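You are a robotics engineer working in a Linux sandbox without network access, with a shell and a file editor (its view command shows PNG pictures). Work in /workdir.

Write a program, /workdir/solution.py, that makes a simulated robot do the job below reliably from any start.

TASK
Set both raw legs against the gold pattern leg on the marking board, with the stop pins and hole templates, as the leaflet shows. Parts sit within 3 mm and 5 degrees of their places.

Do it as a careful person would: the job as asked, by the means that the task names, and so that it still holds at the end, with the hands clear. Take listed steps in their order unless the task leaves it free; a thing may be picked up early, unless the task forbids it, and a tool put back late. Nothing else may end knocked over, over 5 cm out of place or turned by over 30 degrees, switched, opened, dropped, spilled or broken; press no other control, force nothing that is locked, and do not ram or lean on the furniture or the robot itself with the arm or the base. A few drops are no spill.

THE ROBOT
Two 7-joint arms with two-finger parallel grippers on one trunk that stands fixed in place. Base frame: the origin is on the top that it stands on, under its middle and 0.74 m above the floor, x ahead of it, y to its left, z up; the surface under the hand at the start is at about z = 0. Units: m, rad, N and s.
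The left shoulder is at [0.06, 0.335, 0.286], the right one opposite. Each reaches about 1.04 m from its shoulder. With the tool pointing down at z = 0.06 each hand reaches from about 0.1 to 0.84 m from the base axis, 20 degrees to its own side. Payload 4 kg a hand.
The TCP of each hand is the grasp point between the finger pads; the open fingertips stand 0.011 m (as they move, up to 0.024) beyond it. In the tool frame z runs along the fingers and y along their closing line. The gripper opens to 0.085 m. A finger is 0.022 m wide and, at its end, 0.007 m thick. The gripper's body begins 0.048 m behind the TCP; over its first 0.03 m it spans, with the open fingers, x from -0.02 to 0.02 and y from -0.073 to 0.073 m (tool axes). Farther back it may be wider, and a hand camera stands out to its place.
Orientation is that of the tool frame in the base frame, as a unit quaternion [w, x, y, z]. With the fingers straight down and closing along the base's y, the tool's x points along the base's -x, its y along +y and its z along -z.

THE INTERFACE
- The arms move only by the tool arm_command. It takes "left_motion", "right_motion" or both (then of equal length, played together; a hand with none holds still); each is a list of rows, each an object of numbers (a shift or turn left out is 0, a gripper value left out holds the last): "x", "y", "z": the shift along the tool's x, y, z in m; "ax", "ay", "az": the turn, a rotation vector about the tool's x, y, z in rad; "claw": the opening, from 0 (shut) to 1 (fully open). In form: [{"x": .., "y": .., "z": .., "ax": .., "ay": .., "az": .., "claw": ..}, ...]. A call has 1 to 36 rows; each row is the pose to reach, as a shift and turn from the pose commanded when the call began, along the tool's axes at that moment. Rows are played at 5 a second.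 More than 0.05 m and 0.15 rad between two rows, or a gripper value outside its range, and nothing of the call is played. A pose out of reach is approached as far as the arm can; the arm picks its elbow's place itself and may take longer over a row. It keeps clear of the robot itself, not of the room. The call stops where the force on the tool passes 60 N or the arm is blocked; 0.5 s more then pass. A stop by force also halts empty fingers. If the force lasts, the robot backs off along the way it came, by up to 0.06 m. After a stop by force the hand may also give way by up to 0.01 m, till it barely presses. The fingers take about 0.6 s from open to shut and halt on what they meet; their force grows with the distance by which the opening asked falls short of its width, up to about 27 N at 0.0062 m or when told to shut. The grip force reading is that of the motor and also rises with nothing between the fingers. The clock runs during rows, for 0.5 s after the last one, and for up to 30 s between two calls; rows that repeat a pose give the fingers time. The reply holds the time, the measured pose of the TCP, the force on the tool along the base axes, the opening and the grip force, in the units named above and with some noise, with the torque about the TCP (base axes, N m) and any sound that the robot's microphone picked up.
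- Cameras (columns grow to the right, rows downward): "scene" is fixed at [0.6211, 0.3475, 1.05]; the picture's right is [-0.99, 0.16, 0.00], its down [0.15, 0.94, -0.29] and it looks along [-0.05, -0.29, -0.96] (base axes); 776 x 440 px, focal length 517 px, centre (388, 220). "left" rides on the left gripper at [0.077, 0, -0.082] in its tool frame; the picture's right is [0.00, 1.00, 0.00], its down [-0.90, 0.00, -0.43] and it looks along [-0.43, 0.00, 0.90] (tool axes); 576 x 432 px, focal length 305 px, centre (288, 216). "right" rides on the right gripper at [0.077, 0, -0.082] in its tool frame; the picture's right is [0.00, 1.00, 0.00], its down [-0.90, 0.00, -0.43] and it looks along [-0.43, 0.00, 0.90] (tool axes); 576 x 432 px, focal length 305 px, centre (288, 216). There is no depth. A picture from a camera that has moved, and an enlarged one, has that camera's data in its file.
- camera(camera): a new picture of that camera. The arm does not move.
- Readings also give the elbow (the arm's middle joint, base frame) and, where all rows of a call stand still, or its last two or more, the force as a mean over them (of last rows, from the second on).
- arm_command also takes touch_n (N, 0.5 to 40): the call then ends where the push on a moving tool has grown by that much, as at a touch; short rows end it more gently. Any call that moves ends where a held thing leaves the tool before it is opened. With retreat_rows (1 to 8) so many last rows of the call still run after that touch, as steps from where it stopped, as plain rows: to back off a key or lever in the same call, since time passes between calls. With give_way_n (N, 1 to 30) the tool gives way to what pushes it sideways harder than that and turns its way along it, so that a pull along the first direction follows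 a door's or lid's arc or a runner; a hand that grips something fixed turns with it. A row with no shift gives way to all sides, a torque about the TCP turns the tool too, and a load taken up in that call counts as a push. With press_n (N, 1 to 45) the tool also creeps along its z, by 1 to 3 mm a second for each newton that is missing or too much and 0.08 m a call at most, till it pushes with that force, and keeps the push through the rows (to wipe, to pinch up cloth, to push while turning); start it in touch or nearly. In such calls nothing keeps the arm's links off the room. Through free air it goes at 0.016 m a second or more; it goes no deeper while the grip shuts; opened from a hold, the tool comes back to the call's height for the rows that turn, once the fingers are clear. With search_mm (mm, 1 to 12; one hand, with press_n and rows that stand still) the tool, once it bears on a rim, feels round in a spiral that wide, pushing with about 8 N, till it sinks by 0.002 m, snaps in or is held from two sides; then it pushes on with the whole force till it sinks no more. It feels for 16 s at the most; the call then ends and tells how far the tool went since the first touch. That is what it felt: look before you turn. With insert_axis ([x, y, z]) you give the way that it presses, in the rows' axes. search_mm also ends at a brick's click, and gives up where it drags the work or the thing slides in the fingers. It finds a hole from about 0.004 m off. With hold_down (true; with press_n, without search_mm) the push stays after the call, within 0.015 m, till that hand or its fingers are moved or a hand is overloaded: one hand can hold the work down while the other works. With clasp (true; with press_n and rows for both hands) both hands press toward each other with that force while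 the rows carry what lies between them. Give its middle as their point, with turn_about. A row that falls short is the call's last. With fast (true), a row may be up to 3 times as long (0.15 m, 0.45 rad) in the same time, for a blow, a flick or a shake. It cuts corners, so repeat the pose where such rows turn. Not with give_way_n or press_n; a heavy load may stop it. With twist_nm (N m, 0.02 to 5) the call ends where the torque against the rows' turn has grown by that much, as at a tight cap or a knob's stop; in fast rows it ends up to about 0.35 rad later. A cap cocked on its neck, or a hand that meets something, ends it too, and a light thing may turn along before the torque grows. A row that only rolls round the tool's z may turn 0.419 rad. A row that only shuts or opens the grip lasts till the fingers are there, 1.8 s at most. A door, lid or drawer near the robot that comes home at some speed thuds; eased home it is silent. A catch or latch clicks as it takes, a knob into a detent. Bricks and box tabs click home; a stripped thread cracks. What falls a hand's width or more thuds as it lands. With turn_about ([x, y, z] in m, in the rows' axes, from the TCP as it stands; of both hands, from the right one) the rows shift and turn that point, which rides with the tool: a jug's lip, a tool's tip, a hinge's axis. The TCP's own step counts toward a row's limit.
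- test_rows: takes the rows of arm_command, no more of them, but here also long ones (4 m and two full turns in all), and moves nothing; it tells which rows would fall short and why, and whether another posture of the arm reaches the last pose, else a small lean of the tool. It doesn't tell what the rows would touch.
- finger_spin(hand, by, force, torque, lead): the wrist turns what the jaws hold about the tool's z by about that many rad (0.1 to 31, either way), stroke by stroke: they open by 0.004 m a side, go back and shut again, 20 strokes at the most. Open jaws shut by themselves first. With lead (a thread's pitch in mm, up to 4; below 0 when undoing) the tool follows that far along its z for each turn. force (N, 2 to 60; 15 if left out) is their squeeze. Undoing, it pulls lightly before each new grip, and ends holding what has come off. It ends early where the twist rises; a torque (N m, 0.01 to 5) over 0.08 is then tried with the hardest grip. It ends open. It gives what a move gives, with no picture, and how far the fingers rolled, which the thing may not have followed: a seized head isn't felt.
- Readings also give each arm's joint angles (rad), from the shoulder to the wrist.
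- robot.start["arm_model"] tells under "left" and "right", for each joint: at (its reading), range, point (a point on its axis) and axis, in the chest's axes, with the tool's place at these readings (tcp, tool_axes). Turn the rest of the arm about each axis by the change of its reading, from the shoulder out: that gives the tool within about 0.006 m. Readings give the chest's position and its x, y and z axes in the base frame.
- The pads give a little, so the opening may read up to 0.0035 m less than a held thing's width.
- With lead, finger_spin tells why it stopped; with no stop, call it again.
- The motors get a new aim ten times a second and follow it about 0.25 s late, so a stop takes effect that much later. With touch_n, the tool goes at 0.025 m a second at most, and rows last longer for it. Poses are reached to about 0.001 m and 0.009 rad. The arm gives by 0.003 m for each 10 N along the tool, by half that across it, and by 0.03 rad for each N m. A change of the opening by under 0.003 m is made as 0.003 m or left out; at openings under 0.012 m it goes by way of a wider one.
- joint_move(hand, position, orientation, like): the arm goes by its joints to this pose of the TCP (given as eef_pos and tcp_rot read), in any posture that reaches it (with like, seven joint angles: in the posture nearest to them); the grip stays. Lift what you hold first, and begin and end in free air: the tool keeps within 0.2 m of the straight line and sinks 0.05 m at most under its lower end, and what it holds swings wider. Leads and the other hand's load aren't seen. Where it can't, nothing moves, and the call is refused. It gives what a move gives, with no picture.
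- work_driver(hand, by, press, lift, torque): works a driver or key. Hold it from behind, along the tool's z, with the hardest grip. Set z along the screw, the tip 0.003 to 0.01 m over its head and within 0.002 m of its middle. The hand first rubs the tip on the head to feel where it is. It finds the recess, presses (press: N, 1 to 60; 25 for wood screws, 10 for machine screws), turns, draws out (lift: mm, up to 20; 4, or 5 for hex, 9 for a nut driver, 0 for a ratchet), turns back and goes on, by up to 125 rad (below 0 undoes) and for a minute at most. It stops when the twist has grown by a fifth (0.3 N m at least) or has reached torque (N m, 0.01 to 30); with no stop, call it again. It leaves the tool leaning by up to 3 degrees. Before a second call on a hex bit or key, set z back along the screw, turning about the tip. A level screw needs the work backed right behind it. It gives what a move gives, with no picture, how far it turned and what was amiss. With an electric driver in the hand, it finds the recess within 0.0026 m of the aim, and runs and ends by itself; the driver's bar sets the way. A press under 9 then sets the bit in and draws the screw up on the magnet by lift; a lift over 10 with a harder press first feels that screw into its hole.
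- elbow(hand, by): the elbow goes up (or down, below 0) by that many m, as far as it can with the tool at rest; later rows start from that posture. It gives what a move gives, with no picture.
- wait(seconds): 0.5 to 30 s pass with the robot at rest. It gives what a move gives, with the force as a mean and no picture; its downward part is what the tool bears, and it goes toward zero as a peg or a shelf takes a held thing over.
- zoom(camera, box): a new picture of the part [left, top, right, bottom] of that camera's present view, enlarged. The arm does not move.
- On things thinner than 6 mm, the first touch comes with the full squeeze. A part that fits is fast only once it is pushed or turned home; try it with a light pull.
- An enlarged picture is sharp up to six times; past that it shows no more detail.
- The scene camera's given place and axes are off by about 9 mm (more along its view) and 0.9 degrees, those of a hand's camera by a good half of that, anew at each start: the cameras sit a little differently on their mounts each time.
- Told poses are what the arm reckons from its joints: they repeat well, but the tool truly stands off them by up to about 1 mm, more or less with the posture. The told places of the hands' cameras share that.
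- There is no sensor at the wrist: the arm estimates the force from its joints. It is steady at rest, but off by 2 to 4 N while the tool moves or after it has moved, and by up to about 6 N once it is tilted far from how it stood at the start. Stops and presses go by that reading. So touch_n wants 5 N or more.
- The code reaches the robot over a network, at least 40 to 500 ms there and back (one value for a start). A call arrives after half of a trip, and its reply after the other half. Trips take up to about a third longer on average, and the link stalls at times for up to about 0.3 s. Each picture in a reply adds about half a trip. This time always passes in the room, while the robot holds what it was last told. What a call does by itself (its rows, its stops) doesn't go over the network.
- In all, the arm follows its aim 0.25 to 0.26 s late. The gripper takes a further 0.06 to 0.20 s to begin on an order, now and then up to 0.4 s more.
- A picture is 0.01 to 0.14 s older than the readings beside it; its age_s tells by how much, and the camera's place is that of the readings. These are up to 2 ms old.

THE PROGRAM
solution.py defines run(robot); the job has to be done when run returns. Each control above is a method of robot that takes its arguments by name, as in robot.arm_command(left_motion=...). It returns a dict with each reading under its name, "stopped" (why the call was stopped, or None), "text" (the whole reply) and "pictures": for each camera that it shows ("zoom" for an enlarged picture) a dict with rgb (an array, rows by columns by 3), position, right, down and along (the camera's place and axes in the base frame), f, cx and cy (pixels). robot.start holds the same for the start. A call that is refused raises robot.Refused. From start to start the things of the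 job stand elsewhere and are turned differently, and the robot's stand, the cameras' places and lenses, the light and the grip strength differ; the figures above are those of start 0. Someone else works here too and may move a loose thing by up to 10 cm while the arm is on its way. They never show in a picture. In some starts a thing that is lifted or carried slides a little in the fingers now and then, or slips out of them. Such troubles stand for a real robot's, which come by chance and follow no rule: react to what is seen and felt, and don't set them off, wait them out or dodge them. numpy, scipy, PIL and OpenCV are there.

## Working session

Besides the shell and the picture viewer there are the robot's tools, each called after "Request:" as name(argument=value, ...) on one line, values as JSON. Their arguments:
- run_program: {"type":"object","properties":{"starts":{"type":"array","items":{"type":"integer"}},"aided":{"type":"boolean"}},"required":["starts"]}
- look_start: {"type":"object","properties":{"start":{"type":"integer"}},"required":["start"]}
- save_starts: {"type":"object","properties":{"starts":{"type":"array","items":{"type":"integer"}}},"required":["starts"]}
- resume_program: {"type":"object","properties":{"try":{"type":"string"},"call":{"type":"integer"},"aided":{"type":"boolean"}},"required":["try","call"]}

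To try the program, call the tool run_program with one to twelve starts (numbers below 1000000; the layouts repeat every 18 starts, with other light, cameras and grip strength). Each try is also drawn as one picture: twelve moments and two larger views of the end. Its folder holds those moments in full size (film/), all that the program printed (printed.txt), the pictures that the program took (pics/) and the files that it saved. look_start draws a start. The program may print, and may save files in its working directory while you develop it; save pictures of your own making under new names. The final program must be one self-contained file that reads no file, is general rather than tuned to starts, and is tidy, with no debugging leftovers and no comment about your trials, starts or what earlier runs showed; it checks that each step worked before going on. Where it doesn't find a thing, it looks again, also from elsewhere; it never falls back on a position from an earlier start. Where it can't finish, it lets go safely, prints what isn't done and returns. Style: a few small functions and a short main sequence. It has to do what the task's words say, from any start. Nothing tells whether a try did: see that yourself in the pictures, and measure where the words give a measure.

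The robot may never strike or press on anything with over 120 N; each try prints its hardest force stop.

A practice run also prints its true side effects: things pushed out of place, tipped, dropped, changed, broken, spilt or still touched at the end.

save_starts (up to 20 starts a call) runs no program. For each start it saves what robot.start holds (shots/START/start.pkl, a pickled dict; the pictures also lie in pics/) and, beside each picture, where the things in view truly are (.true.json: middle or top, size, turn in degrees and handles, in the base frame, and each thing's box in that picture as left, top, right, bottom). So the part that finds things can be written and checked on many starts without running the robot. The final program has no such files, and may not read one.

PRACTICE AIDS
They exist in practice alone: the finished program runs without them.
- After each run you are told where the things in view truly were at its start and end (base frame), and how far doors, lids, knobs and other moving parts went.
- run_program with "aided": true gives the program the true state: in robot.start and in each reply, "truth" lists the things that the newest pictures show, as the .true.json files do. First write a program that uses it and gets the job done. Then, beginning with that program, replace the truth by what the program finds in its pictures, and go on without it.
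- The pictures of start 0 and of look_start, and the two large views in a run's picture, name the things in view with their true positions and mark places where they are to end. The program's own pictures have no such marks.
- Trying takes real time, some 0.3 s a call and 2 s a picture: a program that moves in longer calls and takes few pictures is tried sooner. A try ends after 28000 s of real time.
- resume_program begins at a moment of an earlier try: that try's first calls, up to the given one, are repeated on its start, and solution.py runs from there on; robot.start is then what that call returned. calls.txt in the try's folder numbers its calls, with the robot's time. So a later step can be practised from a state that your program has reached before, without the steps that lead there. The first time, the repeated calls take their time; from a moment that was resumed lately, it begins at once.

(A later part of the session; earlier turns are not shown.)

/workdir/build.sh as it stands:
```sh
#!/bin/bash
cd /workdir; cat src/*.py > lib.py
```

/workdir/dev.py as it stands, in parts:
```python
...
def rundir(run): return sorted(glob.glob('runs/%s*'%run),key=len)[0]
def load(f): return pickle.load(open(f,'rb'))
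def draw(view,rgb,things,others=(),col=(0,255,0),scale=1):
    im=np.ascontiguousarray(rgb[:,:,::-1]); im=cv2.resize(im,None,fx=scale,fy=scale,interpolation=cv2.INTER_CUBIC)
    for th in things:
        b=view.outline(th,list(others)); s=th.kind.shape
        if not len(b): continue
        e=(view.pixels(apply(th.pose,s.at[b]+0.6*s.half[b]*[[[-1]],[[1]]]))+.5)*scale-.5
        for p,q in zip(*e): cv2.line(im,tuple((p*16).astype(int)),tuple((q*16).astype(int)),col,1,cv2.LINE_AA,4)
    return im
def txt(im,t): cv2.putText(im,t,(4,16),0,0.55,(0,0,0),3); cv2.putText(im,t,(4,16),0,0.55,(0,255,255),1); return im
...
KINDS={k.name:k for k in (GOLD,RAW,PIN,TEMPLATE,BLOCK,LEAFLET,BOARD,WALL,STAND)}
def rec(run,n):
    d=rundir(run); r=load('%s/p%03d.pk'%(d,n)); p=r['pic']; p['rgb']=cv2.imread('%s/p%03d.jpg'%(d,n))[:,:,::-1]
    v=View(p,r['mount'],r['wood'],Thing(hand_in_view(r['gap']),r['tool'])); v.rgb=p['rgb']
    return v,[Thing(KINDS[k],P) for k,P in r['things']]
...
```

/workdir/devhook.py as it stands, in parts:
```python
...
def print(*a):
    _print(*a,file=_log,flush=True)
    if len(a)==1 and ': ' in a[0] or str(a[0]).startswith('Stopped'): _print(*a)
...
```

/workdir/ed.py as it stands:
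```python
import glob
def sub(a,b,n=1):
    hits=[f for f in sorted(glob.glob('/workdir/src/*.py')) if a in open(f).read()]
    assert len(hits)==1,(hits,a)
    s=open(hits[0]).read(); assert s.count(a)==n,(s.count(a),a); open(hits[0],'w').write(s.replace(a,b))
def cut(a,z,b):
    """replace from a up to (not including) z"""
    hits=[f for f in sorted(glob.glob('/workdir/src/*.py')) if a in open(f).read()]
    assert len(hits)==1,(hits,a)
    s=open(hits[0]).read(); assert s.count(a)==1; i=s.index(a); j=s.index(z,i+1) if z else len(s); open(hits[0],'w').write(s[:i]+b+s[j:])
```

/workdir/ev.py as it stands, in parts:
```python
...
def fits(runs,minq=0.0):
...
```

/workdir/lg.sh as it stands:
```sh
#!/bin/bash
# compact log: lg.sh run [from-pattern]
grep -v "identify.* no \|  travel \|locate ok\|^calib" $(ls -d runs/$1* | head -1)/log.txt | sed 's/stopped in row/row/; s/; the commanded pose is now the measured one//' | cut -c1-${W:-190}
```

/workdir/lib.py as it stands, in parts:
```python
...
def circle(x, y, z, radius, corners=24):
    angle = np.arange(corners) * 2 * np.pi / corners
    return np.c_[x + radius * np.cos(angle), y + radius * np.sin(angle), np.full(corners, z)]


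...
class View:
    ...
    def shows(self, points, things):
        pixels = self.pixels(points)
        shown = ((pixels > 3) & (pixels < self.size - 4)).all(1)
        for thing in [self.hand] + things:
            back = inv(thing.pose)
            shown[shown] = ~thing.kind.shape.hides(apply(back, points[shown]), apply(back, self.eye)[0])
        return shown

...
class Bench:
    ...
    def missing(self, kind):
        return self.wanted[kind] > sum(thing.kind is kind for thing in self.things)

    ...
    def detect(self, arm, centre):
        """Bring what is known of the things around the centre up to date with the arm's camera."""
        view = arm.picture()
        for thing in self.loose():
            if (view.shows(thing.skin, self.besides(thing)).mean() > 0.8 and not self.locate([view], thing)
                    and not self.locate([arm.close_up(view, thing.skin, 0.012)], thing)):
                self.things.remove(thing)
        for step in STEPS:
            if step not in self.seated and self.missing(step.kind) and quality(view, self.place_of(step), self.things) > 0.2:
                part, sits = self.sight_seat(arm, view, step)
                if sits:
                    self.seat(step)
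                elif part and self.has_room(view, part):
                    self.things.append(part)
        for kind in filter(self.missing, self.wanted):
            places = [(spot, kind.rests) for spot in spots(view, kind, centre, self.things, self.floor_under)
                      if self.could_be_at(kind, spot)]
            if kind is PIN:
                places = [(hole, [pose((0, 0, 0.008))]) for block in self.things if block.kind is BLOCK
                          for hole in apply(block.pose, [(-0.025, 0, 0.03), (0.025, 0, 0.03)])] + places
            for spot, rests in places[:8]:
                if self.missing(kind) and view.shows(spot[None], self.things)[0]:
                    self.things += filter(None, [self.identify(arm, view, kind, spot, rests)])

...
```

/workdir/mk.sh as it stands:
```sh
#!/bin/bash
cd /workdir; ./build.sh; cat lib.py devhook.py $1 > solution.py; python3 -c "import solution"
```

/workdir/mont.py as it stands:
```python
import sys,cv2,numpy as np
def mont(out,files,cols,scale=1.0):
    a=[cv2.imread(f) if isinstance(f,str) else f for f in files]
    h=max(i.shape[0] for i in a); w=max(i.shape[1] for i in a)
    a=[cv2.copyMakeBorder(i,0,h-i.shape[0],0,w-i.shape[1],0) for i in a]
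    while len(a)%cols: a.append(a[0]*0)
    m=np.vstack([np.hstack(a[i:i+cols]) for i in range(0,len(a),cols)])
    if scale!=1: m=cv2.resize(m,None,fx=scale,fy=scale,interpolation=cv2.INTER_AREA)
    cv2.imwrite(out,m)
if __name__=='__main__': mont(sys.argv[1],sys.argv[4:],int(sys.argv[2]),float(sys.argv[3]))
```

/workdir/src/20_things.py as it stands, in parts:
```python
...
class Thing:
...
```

```bash
cd /workdir && export OMP_NUM_THREADS=1 && python3 - <<'E'
import pickle
E=pickle.load(open('/workdir/idev0.pk','rb'))+pickle.load(open('/workdir/idev1.pk','rb'))
from dev import *
L=[e for e in E if 'false' in e[4].values() and e[2]!='pin block']
for e in L: print(e)
ims=[]
for e in L[:16]:
    v,th=rec(e[0],e[1]); F=[f for f in load(rundir(e[0])+'/fits.pk') if f[0]==e[1]]; f=max(F,key=lambda f:f[3])
    ims.append(txt(cv2.resize(draw(v,v.rgb,[Thing(KINDS[f[1]],f[2])]),None,fx=.7,fy=.7,interpolation=cv2.INTER_AREA),'%s %d %.2f %s/%s'%(e[0],e[1],f[3],e[4]['old'],e[4]['sight'])))
mont('v/a.png',ims,4)
E
```

```text
('027_start28', 50, 'stop pin', np.False_, {'old': 'false', 'sight': 'false'})
('027_start31', 14, 'raw leg', np.True_, {'old': 'false', 'sight': 'true'})
('027_start34', 102, 'stop pin', np.False_, {'old': 'none', 'sight': 'false'})
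('028_start36', 54, 'raw leg', np.True_, {'old': 'false', 'sight': 'none'})
('028_start51', 24, 'stop pin', np.False_, {'old': 'false', 'sight': 'false'})
('026_start2', 40, 'raw leg', np.True_, {'old': 'none', 'sight': 'false'})
('026_start3', 24, 'stop pin', np.True_, {'old': 'false', 'sight': 'false'})
('027_start29', 17, 'stop pin', np.False_, {'old': 'none', 'sight': 'false'})
('027_start29', 23, 'stop pin', np.True_, {'old': 'false', 'sight': 'false'})
('027_start35', 15, 'stop pin', np.False_, {'old': 'none', 'sight': 'false'})
('028_start40', 21, 'stop pin', np.True_, {'old': 'false', 'sight': 'false'})
('028_start42', 23, 'stop pin', np.True_, {'old': 'false', 'sight': 'false'})
('028_start47', 26, 'stop pin', np.False_, {'old': 'false', 'sight': 'false'})
('028_start47', 27, 'stop pin', np.True_, {'old': 'false', 'sight': 'false'})
('028_start52', 14, 'stop pin', np.False_, {'old': 'false', 'sight': 'false'})
```

View /workdir/v/a.png

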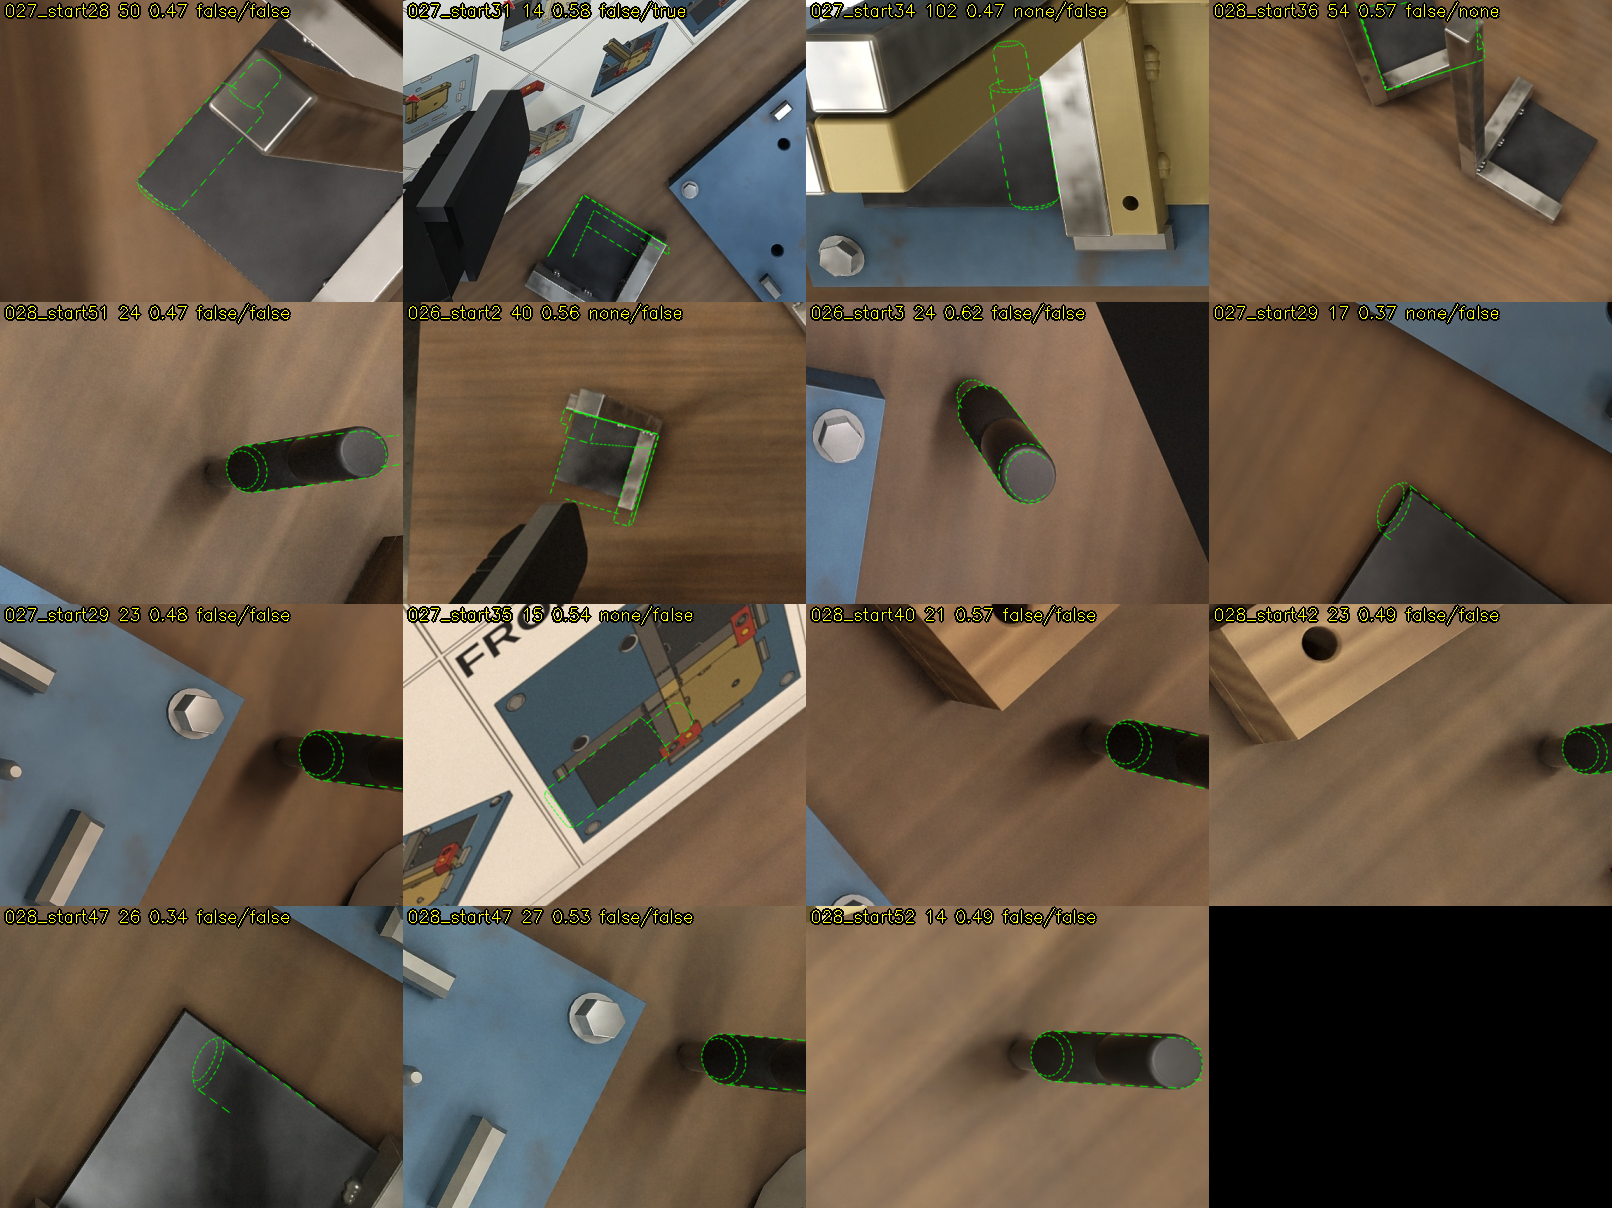

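```bash
cd /workdir && export OMP_NUM_THREADS=1 && python3 - <<'E'
from ed import *
sub('''                if self.missing(kind) and view.shows(spot[None], self.things)[0]:
''','''                in_full_view = view.shows(circle(*spot, 0.04, 6), []).all() and view.shows(spot[None], self.things)[0]
                if self.missing(kind) and in_full_view:
''')
E
./build.sh; rm -f v/fail_*; (timeout 560 python3 tfall.py 101 60 "[3,4,5,6]" > /tmp/f1.txt 2>&1 & timeout 560 python3 tfall.py 102 60 "[0,1,2,5,6]" > /tmp/f2.txt 2>&1; wait); cat /tmp/f1.txt /tmp/f2.txt | grep -c "^L"; cat /tmp/f1.txt /tmp/f2.txt | grep "FAIL\|moves [45]\|Error"
```

```text
112
L11 left stop pin        rest 1 at [-115. -128.    8.] moves 0 t 0 FAIL 
L11 left stop pin        rest 1 at [145.  64.   8.] moves 0 t 0 FAIL 
L6 near hole template   rest 1 at [ -67. -277.    9.] moves 5 t 4  
L1 near hole template   rest 3 at [-109.  -34.   27.] moves 5 t 4  
L2 near hole template   rest 3 at [ 126. -284.   11.] moves 5 t 3  
L0 left raw leg         rest 2 at [159. 462.  48.] moves 0 t 0 FAIL 
L2 near hole template   rest 3 at [  -3. -116.   27.] moves 0 t 4 FAIL 
```

```bash
cd /workdir && ./mk.sh none.py
```

```text
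(no output)
```

Request:
run_program(starts=[55,56,57,61,62,64,67,71,54,59,65,70], aided=true)

```text
start 55: the program ran to its end; ended at 1287 s after 723 calls; force stops 0; side effects: none; picture: runs/029_start55/film.png
truly, at the start (base frame, m): gold pattern leg middle [0.392, -0.224, 0.089], turned 179.0 degrees; raw leg middle [0.274, 0.261, 0.089], turned 173.0 degrees; hole template middle [0.286, -0.369, 0.011], turned 123.0 degrees; raw leg middle [0.427, 0.309, 0.089], turned 174.0 degrees; stop pin middle [0.121, -0.234, 0.028], turned 68.0 degrees; hole template middle [0.436, -0.322, 0.011], turned -48.0 degrees; leaflet middle [0.613, 0.134, 0.133], turned -84.0 degrees; pin block middle [0.28, -0.23, 0.011], turned -90.0 degrees
truly, at the end (base frame, m): gold pattern leg middle [0.3, -0.04, 0.105], turned -180.0 degrees; raw leg middle [0.299, 0.057, 0.105], turned 90.0 degrees; stop pin middle [0.356, 0.085, 0.03], turned -66.0 degrees; hole template middle [0.264, 0.008, 0.033], turned -180.0 degrees; raw leg middle [0.397, -0.04, 0.105], turned -90.0 degrees; stop pin middle [0.425, 0.017, 0.03], turned -146.0 degrees; hole template middle [0.349, -0.077, 0.033], turned 89.0 degrees
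Trying again: the stop pin slipped out of the fingers
Trying again: the stop pin slipped out of the fingers

start 56: the program ran to its end; ended at 1339 s after 814 calls; force stops 0; side effects: none; picture: runs/029_start56/film.png
truly, at the start (base frame, m): gold pattern leg middle [0.425, -0.398, 0.089], turned -138.0 degrees; raw leg middle [0.415, -0.005, 0.089], turned -145.0 degrees; stop pin middle [0.18, -0.426, 0.028], turned -127.0 degrees; raw leg middle [0.265, 0.247, 0.089], turned 74.0 degrees; stop pin middle [0.369, -0.53, 0.028], turned 33.0 degrees; hole template middle [0.416, -0.516, 0.011], turned 36.0 degrees; leaflet middle [0.609, -0.179, 0.133], turned -89.0 degrees
truly, at the end (base frame, m): gold pattern leg middle [0.25, -0.241, 0.105], turned -180.0 degrees; raw leg middle [0.25, -0.144, 0.105], turned 90.0 degrees; stop pin middle [0.375, -0.184, 0.03], turned -125.0 degrees; hole template middle [0.297, -0.277, 0.033], turned 88.0 degrees; raw leg middle [0.346, -0.241, 0.105], turned -91.0 degrees; stop pin middle [0.307, -0.115, 0.03], turned 43.0 degrees; hole template middle [0.213, -0.192, 0.033], turned -180.0 degrees
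Trying again: the gold pattern leg slipped out of the fingers
Trying again: the gold pattern leg slipped out of the fingers
Trying again: the gold pattern leg does not sit in the fingers as it should
Trying again: the raw leg is not where it was
Trying again: no stop pin can be brought to its place
Trying again: the hole template slipped out of the fingers
Trying again: the hole template slipped out of the fingers

start 57: the program ran to its end; ended at 985 s after 554 calls; force stops 0; side effects: none; picture: runs/029_start57/film.png
truly, at the start (base frame, m): gold pattern leg middle [0.411, -0.384, 0.089], turned -86.0 degrees; raw leg middle [0.199, 0.15, 0.089], turned 107.0 degrees; stop pin middle [0.194, -0.216, 0.028], turned -51.0 degrees; hole template middle [0.177, -0.359, 0.011], turned 99.0 degrees; raw leg middle [0.385, 0.37, 0.089], turned 24.0 degrees; stop pin middle [0.259, -0.432, 0.028], turned -59.0 degrees; hole template middle [0.273, -0.494, 0.011], turned 52.0 degrees; leaflet middle [0.61, -0.087, 0.133], turned -103.0 degrees; pin block middle [0.28, -0.33, 0.011], turned -90.0 degrees
truly, at the end (base frame, m): gold pattern leg middle [0.3, -0.141, 0.105], turned -180.0 degrees; raw leg middle [0.299, -0.043, 0.105], turned 90.0 degrees; stop pin middle [0.357, -0.015, 0.03], turned -60.0 degrees; hole template middle [0.349, -0.177, 0.033], turned 90.0 degrees; raw leg middle [0.397, -0.14, 0.105], turned -90.0 degrees; stop pin middle [0.425, -0.083, 0.03], turned -58.0 degrees; hole template middle [0.264, -0.092, 0.033], turned -179.0 degrees
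Trying again: the gold pattern leg slipped out of the fingers
Trying again: the hole template slipped out of the fingers

start 61: the program ran to its end; ended at 956 s after 557 calls; force stops 0; side effects: none; picture: runs/029_start61/film.png
truly, at the start (base frame, m): gold pattern leg middle [0.434, -0.224, 0.089], turned 14.0 degrees; raw leg middle [0.397, 0.175, 0.089], turned -163.0 degrees; stop pin middle [0.25, -0.189, 0.028], turned 111.0 degrees; hole template middle [0.139, -0.434, 0.011], turned 23.0 degrees; raw leg middle [0.4, 0.337, 0.089], turned 89.0 degrees; stop pin middle [0.154, -0.279, 0.028], turned -127.0 degrees; hole template middle [0.304, -0.445, 0.011], turned -24.0 degrees; leaflet middle [0.609, -0.033, 0.133], turned -90.0 degrees; pin block middle [0.23, -0.28, 0.011], turned -90.0 degrees
truly, at the end (base frame, m): gold pattern leg middle [0.25, -0.09, 0.105], turned -180.0 degrees; raw leg middle [0.249, 0.007, 0.105], turned 90.0 degrees; stop pin middle [0.307, 0.035, 0.03], turned 116.0 degrees; hole template middle [0.298, -0.127, 0.033], turned 90.0 degrees; raw leg middle [0.347, -0.09, 0.105], turned -90.0 degrees; stop pin middle [0.375, -0.033, 0.03], turned -123.0 degrees; hole template middle [0.213, -0.042, 0.033], turned -179.0 degrees

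start 62: the program ran to its end; ended at 670 s after 406 calls; force stops 0; side effects: none; picture: runs/029_start62/film.png
truly, at the start (base frame, m): gold pattern leg middle [0.5, -0.335, 0.089], turned -104.0 degrees; raw leg middle [0.35, 0.182, 0.089], turned -41.0 degrees; stop pin middle [0.345, -0.201, 0.028], turned 133.0 degrees; hole template middle [0.307, -0.408, 0.011], turned 52.0 degrees; raw leg middle [0.458, 0.403, 0.089], turned -23.0 degrees; stop pin middle [0.373, -0.245, 0.028], turned 178.0 degrees; hole template middle [0.354, -0.299, 0.011], turned 58.0 degrees; leaflet middle [0.635, -0.028, 0.133], turned -94.0 degrees; pin block middle [0.28, -0.28, 0.011], turned -90.0 degrees
truly, at the end (base frame, m): gold pattern leg middle [0.3, -0.09, 0.105], turned 180.0 degrees; raw leg middle [0.3, 0.006, 0.105], turned 91.0 degrees; stop pin middle [0.357, 0.035, 0.03], turned 135.0 degrees; hole template middle [0.348, -0.127, 0.033], turned 90.0 degrees; raw leg middle [0.397, -0.091, 0.105], turned -90.0 degrees; stop pin middle [0.425, -0.033, 0.03], turned 178.0 degrees; hole template middle [0.264, -0.043, 0.033], turned 180.0 degrees

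start 64: the program ran to its end; ended at 709 s after 450 calls; force stops 0; side effects: none; picture: runs/029_start64/film.png
truly, at the start (base frame, m): gold pattern leg middle [0.461, -0.115, 0.089], turned -141.0 degrees; raw leg middle [0.447, 0.359, 0.089], turned 76.0 degrees; stop pin middle [0.231, -0.095, 0.028], turned -113.0 degrees; hole template middle [0.397, -0.242, 0.011], turned -83.0 degrees; raw leg middle [0.188, 0.417, 0.089], turned 130.0 degrees; stop pin middle [0.091, -0.171, 0.028], turned -142.0 degrees; hole template middle [0.326, -0.301, 0.011], turned 179.0 degrees; leaflet middle [0.648, 0.151, 0.133], turned -89.0 degrees; pin block middle [0.28, -0.13, 0.011], turned -90.0 degrees
truly, at the end (base frame, m): gold pattern leg middle [0.3, 0.06, 0.105], turned 180.0 degrees; raw leg middle [0.3, 0.157, 0.105], turned 90.0 degrees; stop pin middle [0.357, 0.185, 0.03], turned -87.0 degrees; hole template middle [0.263, 0.109, 0.033], turned -180.0 degrees; raw leg middle [0.396, 0.059, 0.105], turned -90.0 degrees; stop pin middle [0.425, 0.116, 0.03], turned -140.0 degrees; hole template middle [0.348, 0.023, 0.033], turned 90.0 degrees

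start 67: the program ran to its end; ended at 930 s after 538 calls; force stops 0; side effects: none; picture: runs/029_start67/film.png
truly, at the start (base frame, m): gold pattern leg middle [0.445, -0.395, 0.089], turned -18.0 degrees; raw leg middle [0.455, 0.021, 0.089], turned -70.0 degrees; stop pin middle [0.305, -0.35, 0.028], turned 76.0 degrees; hole template middle [0.337, -0.535, 0.011], turned -46.0 degrees; raw leg middle [0.273, 0.063, 0.089], turned -176.0 degrees; stop pin middle [0.331, -0.406, 0.028], turned -11.0 degrees; hole template middle [0.515, -0.491, 0.011], turned 75.0 degrees; leaflet middle [0.643, -0.078, 0.133], turned -89.0 degrees; pin block middle [0.28, -0.43, 0.011], turned -90.0 degrees
truly, at the end (base frame, m): gold pattern leg middle [0.3, -0.24, 0.105], turned 180.0 degrees; raw leg middle [0.396, -0.24, 0.105], turned -90.0 degrees; stop pin middle [0.357, -0.115, 0.03], turned 49.0 degrees; hole template middle [0.348, -0.277, 0.033], turned 91.0 degrees; raw leg middle [0.3, -0.143, 0.105], turned 90.0 degrees; stop pin middle [0.425, -0.183, 0.03], turned -7.0 degrees; hole template middle [0.263, -0.191, 0.033], turned -180.0 degrees
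Trying again: the stop pin slipped out of the fingers

start 71: the program ran to its end; ended at 788 s after 482 calls; force stops 0; side effects: none; picture: runs/029_start71/film.png
truly, at the start (base frame, m): gold pattern leg middle [0.463, -0.408, 0.089], turned -52.0 degrees; raw leg middle [0.255, 0.006, 0.089], turned -159.0 degrees; stop pin middle [0.366, -0.384, 0.028], turned 104.0 degrees; raw leg middle [0.445, 0.21, 0.089], turned -16.0 degrees; stop pin middle [0.307, -0.459, 0.008], turned -123.0 degrees; hole template middle [0.48, -0.517, 0.011], turned -27.0 degrees; leaflet middle [0.656, -0.086, 0.133], turned -93.0 degrees; pin block middle [0.268, -0.408, 0.011], turned -121.0 degrees
truly, at the end (base frame, m): gold pattern leg middle [0.3, -0.24, 0.105], turned 180.0 degrees; raw leg middle [0.299, -0.144, 0.105], turned 90.0 degrees; stop pin middle [0.357, -0.115, 0.03], turned 122.0 degrees; hole template middle [0.348, -0.277, 0.033], turned 90.0 degrees; raw leg middle [0.397, -0.241, 0.105], turned -90.0 degrees; stop pin middle [0.425, -0.183, 0.03], turned 169.0 degrees; hole template middle [0.263, -0.193, 0.033], turned -180.0 degrees

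start 54: the program ran to its end; ended at 1309 s after 735 calls; force stops 0; side effects: none; picture: runs/029_start54/film.png
truly, at the start (base frame, m): gold pattern leg middle [0.347, -0.12, 0.089], turned 76.0 degrees; raw leg middle [0.805, -0.059, 0.089], turned 178.0 degrees; stop pin middle [0.444, 0.151, 0.028], turned -88.0 degrees; hole template middle [0.368, 0.289, 0.011], turned 71.0 degrees; raw leg middle [0.965, -0.093, 0.089], turned -127.0 degrees; stop pin middle [0.332, 0.19, 0.028], turned 48.0 degrees; leaflet middle [0.59, -0.311, 0.133], turned 178.0 degrees; pin block middle [0.32, 0.07, 0.011], turned -180.0 degrees
truly, at the end (base frame, m): gold pattern leg middle [0.51, 0.05, 0.105], turned 90.0 degrees; raw leg middle [0.606, 0.051, 0.105], turned 0.0 degrees; stop pin middle [0.635, -0.007, 0.03], turned -75.0 degrees; hole template middle [0.558, 0.086, 0.033], turned 89.0 degrees; raw leg middle [0.51, -0.047, 0.105], turned -180.0 degrees; stop pin middle [0.567, -0.075, 0.03], turned 63.0 degrees; hole template middle [0.474, 0.002, 0.033], turned 0.0 degrees
Trying again: the gold pattern leg is not where it was
Trying again: the gold pattern leg slipped out of the fingers
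Trying again: the raw leg slipped out of the fingers

start 59: the program ran to its end; ended at 900 s after 554 calls; force stops 0; side effects: none; picture: runs/029_start59/film.png
truly, at the start (base frame, m): gold pattern leg middle [0.278, -0.124, 0.089], turned -22.0 degrees; raw leg middle [0.76, 0.017, 0.089], turned -84.0 degrees; stop pin middle [0.468, 0.156, 0.028], turned -106.0 degrees; hole template middle [0.118, -0.045, 0.011], turned -76.0 degrees; raw leg middle [0.887, -0.171, 0.089], turned -132.0 degrees; stop pin middle [0.331, 0.188, 0.028], turned 89.0 degrees; hole template middle [0.146, 0.072, 0.011], turned 147.0 degrees; leaflet middle [0.563, -0.319, 0.133], turned -176.0 degrees; pin block middle [0.27, 0.02, 0.011], turned 180.0 degrees
truly, at the end (base frame, m): gold pattern leg middle [0.46, 0.0, 0.105], turned 90.0 degrees; raw leg middle [0.557, 0.0, 0.105], turned 0.0 degrees; stop pin middle [0.585, -0.057, 0.03], turned -104.0 degrees; hole template middle [0.424, -0.048, 0.033], turned 0.0 degrees; raw leg middle [0.459, -0.097, 0.105], turned 180.0 degrees; stop pin middle [0.517, -0.125, 0.03], turned 96.0 degrees; hole template middle [0.509, 0.037, 0.033], turned 89.0 degrees
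Trying again: the raw leg slipped out of the fingers
Trying again: the hole template slipped out of the fingers

start 65: the program ran to its end; ended at 1095 s after 552 calls; force stops 0; side effects: none; picture: runs/029_start65/film.png
truly, at the start (base frame, m): gold pattern leg middle [0.414, -0.449, 0.089], turned 141.0 degrees; raw leg middle [0.295, -0.035, 0.089], turned -95.0 degrees; stop pin middle [0.291, -0.437, 0.028], turned 93.0 degrees; hole template middle [0.053, -0.487, 0.011], turned 114.0 degrees; raw leg middle [0.303, 0.248, 0.089], turned 94.0 degrees; stop pin middle [0.144, -0.362, 0.028], turned 101.0 degrees; hole template middle [0.434, -0.567, 0.011], turned 81.0 degrees; leaflet middle [0.548, -0.13, 0.133], turned -91.0 degrees; pin block middle [0.23, -0.48, 0.011], turned -90.0 degrees
truly, at the end (base frame, m): gold pattern leg middle [0.25, -0.29, 0.105], turned 180.0 degrees; raw leg middle [0.25, -0.194, 0.105], turned 90.0 degrees; stop pin middle [0.307, -0.165, 0.03], turned 81.0 degrees; hole template middle [0.298, -0.327, 0.033], turned 90.0 degrees; raw leg middle [0.347, -0.29, 0.105], turned -90.0 degrees; stop pin middle [0.375, -0.233, 0.03], turned 111.0 degrees; hole template middle [0.213, -0.242, 0.033], turned 180.0 degrees

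start 70: the program ran to its end; ended at 922 s after 518 calls; force stops 0; side effects: none; picture: runs/029_start70/film.png
truly, at the start (base frame, m): gold pattern leg middle [0.446, -0.352, 0.089], turned 157.0 degrees; raw leg middle [0.344, 0.11, 0.089], turned -106.0 degrees; stop pin middle [0.342, -0.318, 0.028], turned -93.0 degrees; hole template middle [0.417, -0.493, 0.011], turned 44.0 degrees; raw leg middle [0.307, 0.303, 0.089], turned 127.0 degrees; stop pin middle [0.222, -0.233, 0.008], turned -77.0 degrees; hole template middle [0.315, -0.569, 0.011], turned 153.0 degrees; leaflet middle [0.653, -0.087, 0.133], turned -91.0 degrees
truly, at the end (base frame, m): gold pattern leg middle [0.3, -0.141, 0.105], turned -180.0 degrees; raw leg middle [0.301, -0.045, 0.105], turned 90.0 degrees; stop pin middle [0.357, -0.015, 0.03], turned -100.0 degrees; hole template middle [0.264, -0.092, 0.033], turned 179.0 degrees; raw leg middle [0.397, -0.141, 0.105], turned -90.0 degrees; stop pin middle [0.425, -0.084, 0.03], turned -122.0 degrees; hole template middle [0.348, -0.177, 0.033], turned 89.0 degrees
```

```bash
cd /workdir && cp -r src src_ok029 && W=210 ./lg.sh 029_start56 | grep -v "^      #" | head -120
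```

```text
    identify marking board [ 303. -182.   13.] p1/2 OK marking board [ 298.8 -189.7   20.4] yaw 0.2 tilt 0.2 [0.84 0.84 0.83 0.57]
    identify leaflet [ 605. -225.   15.] p11/12 OK leaflet [ 608.4 -181.8  132.5] yaw 0.5 tilt 0.0[TRUE err [-1. -3. -1.] y-89 t0] [0.95 0.94 0.94 0.38]
    identify gold pattern leg [ 420. -396.   15.] p11/13 OK gold pattern leg [ 425.3 -398.    88.9] yaw -138.4 tilt 0.0[TRUE err [ 0. -0. -0.] y-138 t0] [0.75 0.75 0.75 0.28]
    identify hole template [ 413. -512.   11.] p11/14 OK hole template [ 416.2 -515.4   11. ] yaw 35.8 tilt 0.0[TRUE err [ 0.  1. -0.] y36 t0] [0.81 0.81 0.81 0.81]
    identify stop pin [ 368. -533.   15.] p11/16 OK stop pin [ 369.5 -528.6   28. ] yaw -165.7 tilt 0.0[TRUE err [1. 1. 0.] y33 t0] [0.67 0.67 0.66 0.66]
    identify pin block [ 226. -443.   11.] p20/21 OK pin block [ 231.1 -427.7   11. ] yaw 89.4 tilt 0.0 [0.54 0.54 0.54 0.54]
    identify hole template [  69. -439.   11.] p25/26 OK hole template [  71.  -442.9   11. ] yaw 16.9 tilt 0.0[TRUE err [ 1. -1. -0.] y17 t0] [0.84 0.84 0.84 0.84]
    identify raw leg [413.   7.  15.] p29/30 OK raw leg [413.7  -6.8  88.9] yaw -144.6 tilt 0.0[TRUE err [-1. -2. -0.] y-145 t0] [0.76 0.76 0.76 0.24]
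    identify stop pin [ 195. -420.   15.] p35/41 OK stop pin [ 205.2 -410.7    8. ] yaw -142.8 tilt 90.0[FALSE err [ 25.  15. -20.] y-127 t0] [0.66 0.66 0.66 0.66]
      SWING off #110 [0.001 0.006] [-0.3  -0.   -0.    1.73 -0.    1.41 -0.62] [-0.62, 0.003, -0.316, 1.724, 0.0, 1.407, -0.618]
      SWING off #111 [0.    0.005] [ 0.17 -0.   -0.    1.73 -0.    1.41 -0.83] [-0.354, 0.017, -0.534, 1.712, 0.012, 1.415, -0.84]
      SWING off #112 [0.001 0.006] [ 0.57 -0.   -0.    1.73 -0.    1.41 -1.04] [-0.134, 0.024, -0.71, 1.71, 0.012, 1.412, -1.045]
    identify raw leg [257. 233.  15.] p43/44 OK raw leg [263.6 246.8  88.9] yaw 73.7 tilt 0.0[TRUE err [-1. -0. -0.] y74 t0] [0.82 0.82 0.64 0.64]
      SWING off #140 [0.    0.005] [-1.57 -0.01 -0.    1.45 -0.    1.69  0.  ] [-1.237, -0.01, 0.335, 1.457, 0.002, 1.698, 0.005]
CHOOSE gold pattern leg direct right gold pattern leg [ 425.  -399.6   88.9] yaw -138.4 tilt 0.0 cost 4.1 tilt 15/15 w16 cpu 0.1
  !! lift the gold pattern leg slipped out of the fingers 
Trying again: the gold pattern leg slipped out of the fingers
    identify gold pattern leg [ 430. -403.   15.] p58/59 OK gold pattern leg [ 426.2 -398.8   88.9] yaw -139.3 tilt 0.0[TRUE err [ 0. -2. -0.] y-139 t0] [0.89 0.89 0.88 0.87]
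      SWING off #188 [0.001 0.006] [ 0.71 -0.02  0.    1.98  0.53  1.33 -1.92] [0.363, -0.007, -0.335, 1.963, 0.531, 1.326, -1.911]
CHOOSE gold pattern leg direct right gold pattern leg [ 425.8 -398.7   88.9] yaw -139.2 tilt 0.0 cost 4.2 tilt 0/0 w16 cpu 0.2
    lifted [ 433.9 -345.7  202.2] drag 0 F [0.2, 0.4, -9.6]
  !! travel the gold pattern leg slipped out of the fingers 
  !! insert the gold pattern leg slipped out of the fingers 
Trying again: the gold pattern leg slipped out of the fingers
    identify gold pattern leg [ 285. -225.   31.] p65/66 OK gold pattern leg [ 275.7 -220.4  104.9] yaw 175.4 tilt 0.0[TRUE err [-0. -1. -0.] y175 t0] [0.76 0.76 0.76 0.76]
CHOOSE gold pattern leg direct left gold pattern leg [ 275.4 -219.7  105.8] yaw 175.3 tilt 0.2 cost 2.8 tilt 0/0 w16 cpu 0.0
    lifted [ 312.9 -180.3  218. ] drag 0 F [0.4, 0.0, -8.9]
      SHORT #239 [0.006 0.008] j [1.126, 0.71, -0.08, 1.096, 0.054, 1.346, -1.189] model [-1.17  0.71  0.    1.12 -0.01  1.32 -1.16] time: 415.9 left_eef_pos: [0.2865, -0.1998, 0.2231] left_tcp_rot: [-0.004, 1.
    sight FAILED [0. 0. 0.] mm [ 0. -0.  0.] deg to go [ -3.2  -2.3 -36.5] mm [-0.4  0.2  0.1] deg p73:0.14 [FALSE err [-13.  -7.  30.] y179 t9]
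  !! insert the gold pattern leg does not sit in the fingers as it should p73:0.14
Trying again: the gold pattern leg does not sit in the fingers as it should
      SHORT #243 [0.007 0.006] j [1.061, 0.702, -0.098, 1.148, 0.054, 1.299, -1.077] model [-1.11  0.69  0.    1.14 -0.01  1.32 -1.03] time: 419.6 left_eef_pos: [0.3098, -0.183, 0.2128] left_tcp_rot: [0.0, 0.99
    sight load [12.5  0.6 -8.9] mm [ 0.3 -4.   0.2] deg to go [ -8.6   1.7 -17.9] mm [-0.1  3.8 -0.2] deg p75:0.52 [FALSE err [ 1.  1. 17.] y176 t2]
      SWING off #260 [0.001 0.004] [-1.57 -0.01 -0.    1.45 -0.    1.69  0.  ] [-1.185, -0.017, 0.386, 1.463, 0.005, 1.695, -0.002]
    identify gold pattern leg [ 285. -225.   31.] p76/77 OK gold pattern leg [ 277.4 -222.2  104.9] yaw 175.5 tilt 0.0[TRUE err [-1. -1. -0.] y176 t0] [0.74 0.74 0.72 0.72]
CHOOSE gold pattern leg direct left gold pattern leg [ 277.2 -221.9  105.8] yaw 175.5 tilt 0.3 cost 2.8 tilt 0/0 w16 cpu 0.0
      SWING off #274 [0.001 0.005] [-1.57 -0.01  0.    1.45  0.    1.69  0.  ] [-1.216, -0.014, 0.349, 1.459, 0.009, 1.696, -0.002]
    lifted [ 314.9 -182.7  218.6] drag 0 F [0.6, 0.7, -8.8]
    sight load [ 1.2  0.8 -0.8] mm [ 0.1 -0.4  0.1] deg to go [  0.1  -0.1 -30.5] mm [0.1 0.1 0.1] deg p84:0.93 [TRUE err [1. 1. 0.] y179 t0]
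    sight load [ 0.   0.3 -0.2] mm [0. 0. 0.] deg to go [ -1.2  -1.  -17. ] mm [-0.4  0.2 -0.9] deg p86:0.93 [TRUE err [ 1.  1. -0.] y-180 t1]
    sight load [ 0.1 -0.1 -0.1] mm [-0.  -0.1 -0.1] deg to go [ 0.1  0.6 -0.3] mm [ 0.3 -0.1 -0.1] deg p88:0.92 [TRUE err [1. 1. 0.] y-180 t0]
SEAT gold pattern leg YES [-0.3 -0.1 -0.1] mm [-0.3 -0.2  0.1] deg p89:0 p90:0.91
CHOOSE left raw leg direct left raw leg [414.4  -4.4  88.9] yaw -144.3 tilt 0.0 cost 5.6 tilt 15/15 w16 cpu 0.2
    locate LOST raw leg [414.4  -4.4  88.9] yaw -144.3 tilt 0.0 [0. 0. 0.] mm [ 0. -0.  0.] deg p92:0.02 p93:0.01 [FALSE err [-22. -51.  -0.] y-146 t0]
  !! take the raw leg is not where it was p92:0.02 p93:0.01
Trying again: the raw leg is not where it was
SEAT gold pattern leg YES [-0.1 -0.4 -0.1] mm [-0.2 -0.1  0.1] deg p94:0 p95:0.89
      SWING off #339 [0.    0.007] [-1.57 -0.01 -0.    1.45 -0.    1.69 -0.  ] [-1.234, -0.017, 0.339, 1.461, 0.003, 1.693, -0.003]
    identify raw leg [436.  58.  15.] p96/97 OK raw leg [435.8  45.9  88.9] yaw -146.7 tilt 0.0[TRUE err [-0. -1. -0.] y-146 t0] [0.78 0.78 0.78 0.76]
CHOOSE left raw leg direct right raw leg [435.9  45.9  88.9] yaw -146.8 tilt 0.0 cost 6.2 tilt 15/15 w16 cpu 0.4
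    lifted [434.9  95.3 199.2] drag 0 F [0.2, 1.3, -9.0]
    sight load [ 1.2 -2.6  0.1] mm [-0.3 -0.7 -0.2] deg to go [  5.9  -4.9 -31.1] mm [0.1 0.6 0.1] deg p104:0.70 [TRUE err [-0.  1.  1.] y90 t1]
    sight load [-0.2 -0.3  0.4] mm [-0.  -0.   0.1] deg to go [  4.   -3.7 -17.2] mm [-0.1  0.4  0.1] deg p106:0.74 [TRUE err [-0.  1.  1.] y90 t0]
    sight load [-0.4 -0.2 -1.5] mm [-0.   0.2 -0.1] deg to go [0.5 0.4 0.7] mm [ 0.2 -0.1  0.2] deg p108:0.74 [TRUE err [-1. -1. -0.] y90 t0]
SEAT left raw leg YES [-0.3 -0.7 -0.6] mm [ 0.1  0.2 -0.4] deg p109:0 p110:0.87
CHOOSE far raw leg direct right raw leg [264.7 246.3  88.9] yaw 73.1 tilt 0.0 cost 6.9 tilt 15/15 w16 cpu 0.4
    lifted [280.1 199.5 199.3] drag 0 F [0.5, 1.1, -10.0]
    sight load [-11.    0.7 -10.3] mm [ 0.4  3.8 -0.2] deg to go [  1.9   6.1 -21.5] mm [-0.3 -3.2  0.5] deg p117:0.91 [TRUE err [-1. -1. -1.] y-90 t3]
    sight load [ 0.1  0.  -0.2] mm [-0.1  0.1  0. ] deg to go [ -0.2   3.5 -16.9] mm [-0.1 -0.9 -0.4] deg p119:0.92 [TRUE err [-2. -1. -1.] y-90 t1]
    sight load [-0.9 -0.2 -0.4] mm [-0.2  0.4  0.2] deg to go [-0.3  0.3  1.5] mm [ 0.3 -0.1 -0.4] deg p121:0.92 [TRUE err [-1. -1. -1.] y-90 t0]
SEAT far raw leg YES [ 0.2 -0.1 -2.1] mm [-0.3 -0.   0.4] deg p122:0 p123:0.91
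CHOOSE left stop pin direct right stop pin [ 368.6 -531.7   28. ] yaw -169.1 tilt 0.0 cost 4.2 tilt 15/15 w16 cpu 0.3
    lifted [ 371.9 -529.2   92.7] drag 0 F [-0.3, 0.4, -2.3]
    sight load [0.5 0.2 0.7] mm [-0.4  0.6  0.1] deg to go [ -8.   -0.  -36.4] mm [ 0.4 -0.4  0.3] deg p130:0.66 [TRUE err [ 0. -1.  0.] y43 t0]
    sight load [0.1 0.4 1.3] mm [-1.2  0.9 -0.7] deg to go [ -3.6  -1.1 -24.1] mm [ 1.4 -1.   0.5] deg p132:0.65 [TRUE err [-0.  1.  2.] y43 t1]
    sight load [-0.3 -0.5  0.5] mm [-0.9  0.7 -0.7] deg to go [-0.1  0.4 -1.6] mm [ 1.1 -0.7  0.9] deg p134:0.65 [TRUE err [1. 1. 2.] y43 t2]
SEAT left stop pin YES [-0.3 -0.5 -0.2] mm [-0.2 -0.   1.7] deg p135:0 p136:0.66
  !! choose no stop pin can be brought to its place 
Trying again: no stop pin can be brought to its place
      SWING off #462 [0.001 0.006] [-0.28 -0.02  0.    1.98 -0.47  1.45  2.14] [-0.607, -0.016, -0.325, 1.965, -0.469, 1.452, 2.149]
SEAT far stop pin NO None p142:0 p143:0.00
    identify stop pin [ 180. -430.   15.] p142/146 OK stop pin [ 178.9 -426.4   28. ] yaw 9.5 tilt 0.0[TRUE err [-1. -0.  0.] y-127 t0] [0.69 0.69 0.69 0.69]
CHOOSE far stop pin direct left stop pin [ 178.9 -426.4   28. ] yaw 9.5 tilt 0.0 cost 4.6 tilt 15/15 w16 cpu 0.3
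      SWING off #481 [0.001 0.003] [-1.57 -0.01  0.    1.45  0.    1.69  0.  ] [-1.138, -0.021, 0.428, 1.464, 0.009, 1.693, -0.003]
    lifted [ 182.6 -422.9   92.6] drag 0 F [-0.1, 0.4, -0.4]
    sight load [0.  0.8 0.3] mm [-0.5  0.4 -0.1] deg to go [ -0.4  -7.2 -36.1] mm [ 0.5 -0.2  0.1] deg p152:0.69 [TRUE err [0. 1. 0.] y-127 t1]
    sight load [ 0.3 -0.5  0.6] mm [-2.   0.2 -0.6] deg to go [ -1.1  -5.5 -22.8] mm [ 1.9 -0.5  0.2] deg p154:0.67 [TRUE err [1. 1. 1.] y-126 t0]
    sight load [-0.4  0.1  0.2] mm [0.2 1.  1. ] deg to go [ 0.3 -0.3 -1.1] mm [-0.1 -0.9 -1.1] deg p156:0.62 [TRUE err [1. 1. 1.] y-125 t2]
SEAT far stop pin YES [0.2 0.5 0.4] mm [-0.6  0.4 -0.8] deg p157:0 p158:0.69
CHOOSE near hole template detour to hole template [ 369.7 -395.9   11. ] yaw 60.9 tilt 0.0 right hole template [ 417.5 -514.1   11. ] yaw 37.3 tilt 0.0 cost 20.3 tilt 15/15 w18 cpu 1.7
    lifted [ 418.  -520.9   67.7] drag 0 F [-0.6, 0.5, -1.3]
  !! travel the hole template slipped out of the fingers 
Trying again: the hole template slipped out of the fingers
SEAT gold pattern leg YES [-0.5 -0.2  0.2] mm [-0.2  0.1  0.1] deg p164:0 p165:0.85
SEAT left raw leg YES [-0.6  0.1 -0.4] mm [ 0.  -0.  -0.1] deg p164:0 p166:0.84
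SEAT far raw leg YES [ 0.4 -0.  -0. ] mm [-0.2 -0.1  0.2] deg p164:0 p167:0.78
SEAT left stop pin NO None p164:0 p168:0.00
SEAT far stop pin YES [ 0.   0.  -0.6] mm [-0.2  0.2  2.8] deg p164:0 p169:0.67
SEAT left stop pin YES [-0.2 -0.3  0. ] mm [ 0.   0.2 -0.1] deg p170:0 p171:0.60
    identify hole template [ 409. -433.   11.] p173/174 OK hole template [ 401.3 -429.    11. ] yaw 66.9 tilt 0.0[TRUE err [ 0. -1. -0.] y67 t0] [0.91 0.91 0.91 0.91]
      SWING off #584 [0.001 0.009] [-0.81 -0.01  0.    1.97 -0.51  1.37  2.  ] [-0.51, -0.019, 0.302, 1.977, -0.511, 1.37, 2.005]
CHOOSE near hole template detour to hole template [246.9  73.   11. ] yaw 17.9 tilt 0.0 right hole template [ 401.3 -429.    11. ] yaw 66.9 tilt 0.0 cost 20.9 tilt 15/15 w42 cpu 1.6
    lifted [ 402.5 -425.5   62.5] drag 0 F [-0.8, 0.1, -2.5]
    sight load [ 0.3 -0.2 -0. ] mm [-1.   0.3  0.7] deg to go [ -1.    1.1 -33.1] mm [ 1.1 -0.3 -0.9] deg p181:0.85 [TRUE err [-1. -1.  0.] y19 t0]
SEAT gold pattern leg YES [-0.5 -0.2 -0.1] mm [-0.2  0.1 -0. ] deg p182:0 p183:0.87
SEAT left raw leg YES [-0.1  0.4 -1.4] mm [-0.3  0.2 -0.3] deg p182:0 p184:0.85
SEAT far raw leg YES [ 0.4  0.  -0.1] mm [-0.2 -0.   0.2] deg p182:0 p185:0.79
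SEAT left stop pin YES [-0.4 -0.3  2.4] mm [ 0.7 -0.6  1. ] deg p182:0 p186:0.69
SEAT far stop pin YES [-0.2  0.1 -0.1] mm [-0.2  0.   1. ] deg p182:0 p187:0.66
      SWING off #626 [0.001 0.002] [-0.23 -0.   -0.    1.73 -0.    1.41 -0.42] [-0.649, 0.012, -0.414, 1.717, 0.005, 1.414, -0.415]
      SWING off #627 [0.    0.006] [ 0.2  -0.   -0.    1.73 -0.    1.41 -0.83] [-0.401, 0.021, -0.604, 1.71, 0.014, 1.415, -0.845]
    identify hole template [247.  79.  11.] p188/189 OK hole template [247.9  74.2  11. ] yaw 17.9 tilt 0.0[TRUE err [-0.  0. -0.] y18 t0] [0.92 0.92 0.92 0.92]
CHOOSE near hole template direct left hole template [247.3  74.9  11. ] yaw 17.7 tilt 0.0 cost 4.8 tilt 15/15 w42 cpu 0.3
    lifted [252.1  75.6  63.2] drag 0 F [0.0, -1.0, -0.5]
    sight load [ 0.   0.2 -1.5] mm [-0.3  3.   0.2] deg to go [  0.6  -0.4 -30.6] mm [ 0.1 -2.8  0.2] deg p196:0.85 [TRUE err [ 1.  1. -0.] y179 t2]
    sight load [-0.8 -0.1  0.6] mm [0.2 0.3 0.1] deg to go [ -0.2  -1.3 -18.2] mm [ 0.1 -0.3 -0.7] deg p198:0.86 [TRUE err [ 1.  1. -1.] y-180 t0]
    sight load [-0.   0.2  0.3] mm [0.4 0.1 0.6] deg to go [-0.1 -0.  -0.4] mm [-0.4 -0.  -0.8] deg p200:0.87 [TRUE err [ 1.  1. -0.] y-180 t1]
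SEAT near hole template YES [ 0.5 -0.2 -1.1] mm [0.7 1.3 1. ] deg p201:0 p202:0.92
CHOOSE right hole template detour to hole template [ 421.5 -527.    11. ] yaw -166.9 tilt 0.0 right hole template [  70.9 -442.8   11. ] yaw 16.8 tilt 0.0 cost 24.3 tilt 30/30 w18 cpu 1.4
    lifted [  71.8 -452.6   65.5] drag 0 F [-0.3, -0.3, -0.8]
    sight load [-1.4 -0.2  0.9] mm [ 1.3  0.6 -0.5] deg to go [  1.6   0.1 -32.6] mm [-1.3 -0.7  0.6] deg p209:0.88 [TRUE err [-1. -0.  1.] y-167 t0]
SEAT gold pattern leg YES [-1.   0.5  0.9] mm [-0.4 -0.3 -0.2] deg p210:0 p211:0.83
SEAT left raw leg YES [-0.4 -0.4 -0.3] mm [-0.   0.  -0.3] deg p210:0 p212:0.85
SEAT far raw leg YES [ 1.2  0.  -0.8] mm [-0.2  0.1  0.1] deg p210:0 p213:0.88
SEAT left stop pin YES [-0.  -0.4 -0.2] mm [0.  0.1 1.1] deg p210:0 p214:0.63
SEAT far stop pin YES [-0.3  0.   0.1] mm [-0.1 -0.3  1.2] deg p210:0 p215:0.67
SEAT near hole template YES [-1.4 -0.1 -3.2] mm [-0.4 -0.1  0.3] deg p210:0 p216:0.94
    identify hole template [ 422. -522.   11.] p217/218 OK hole template [ 422.7 -528.6   11. ] yaw -166.7 tilt 0.0[TRUE err [-0. -2. -0.] y-167 t0] [0.93 0.93 0.93 0.93]
CHOOSE right hole template direct right hole template [ 422.2 -528.4   11. ] yaw -166.7 tilt 0.0 cost 5.9 tilt 30/30 w42 cpu 0.4
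  !! lift the hole template slipped out of the fingers 
```

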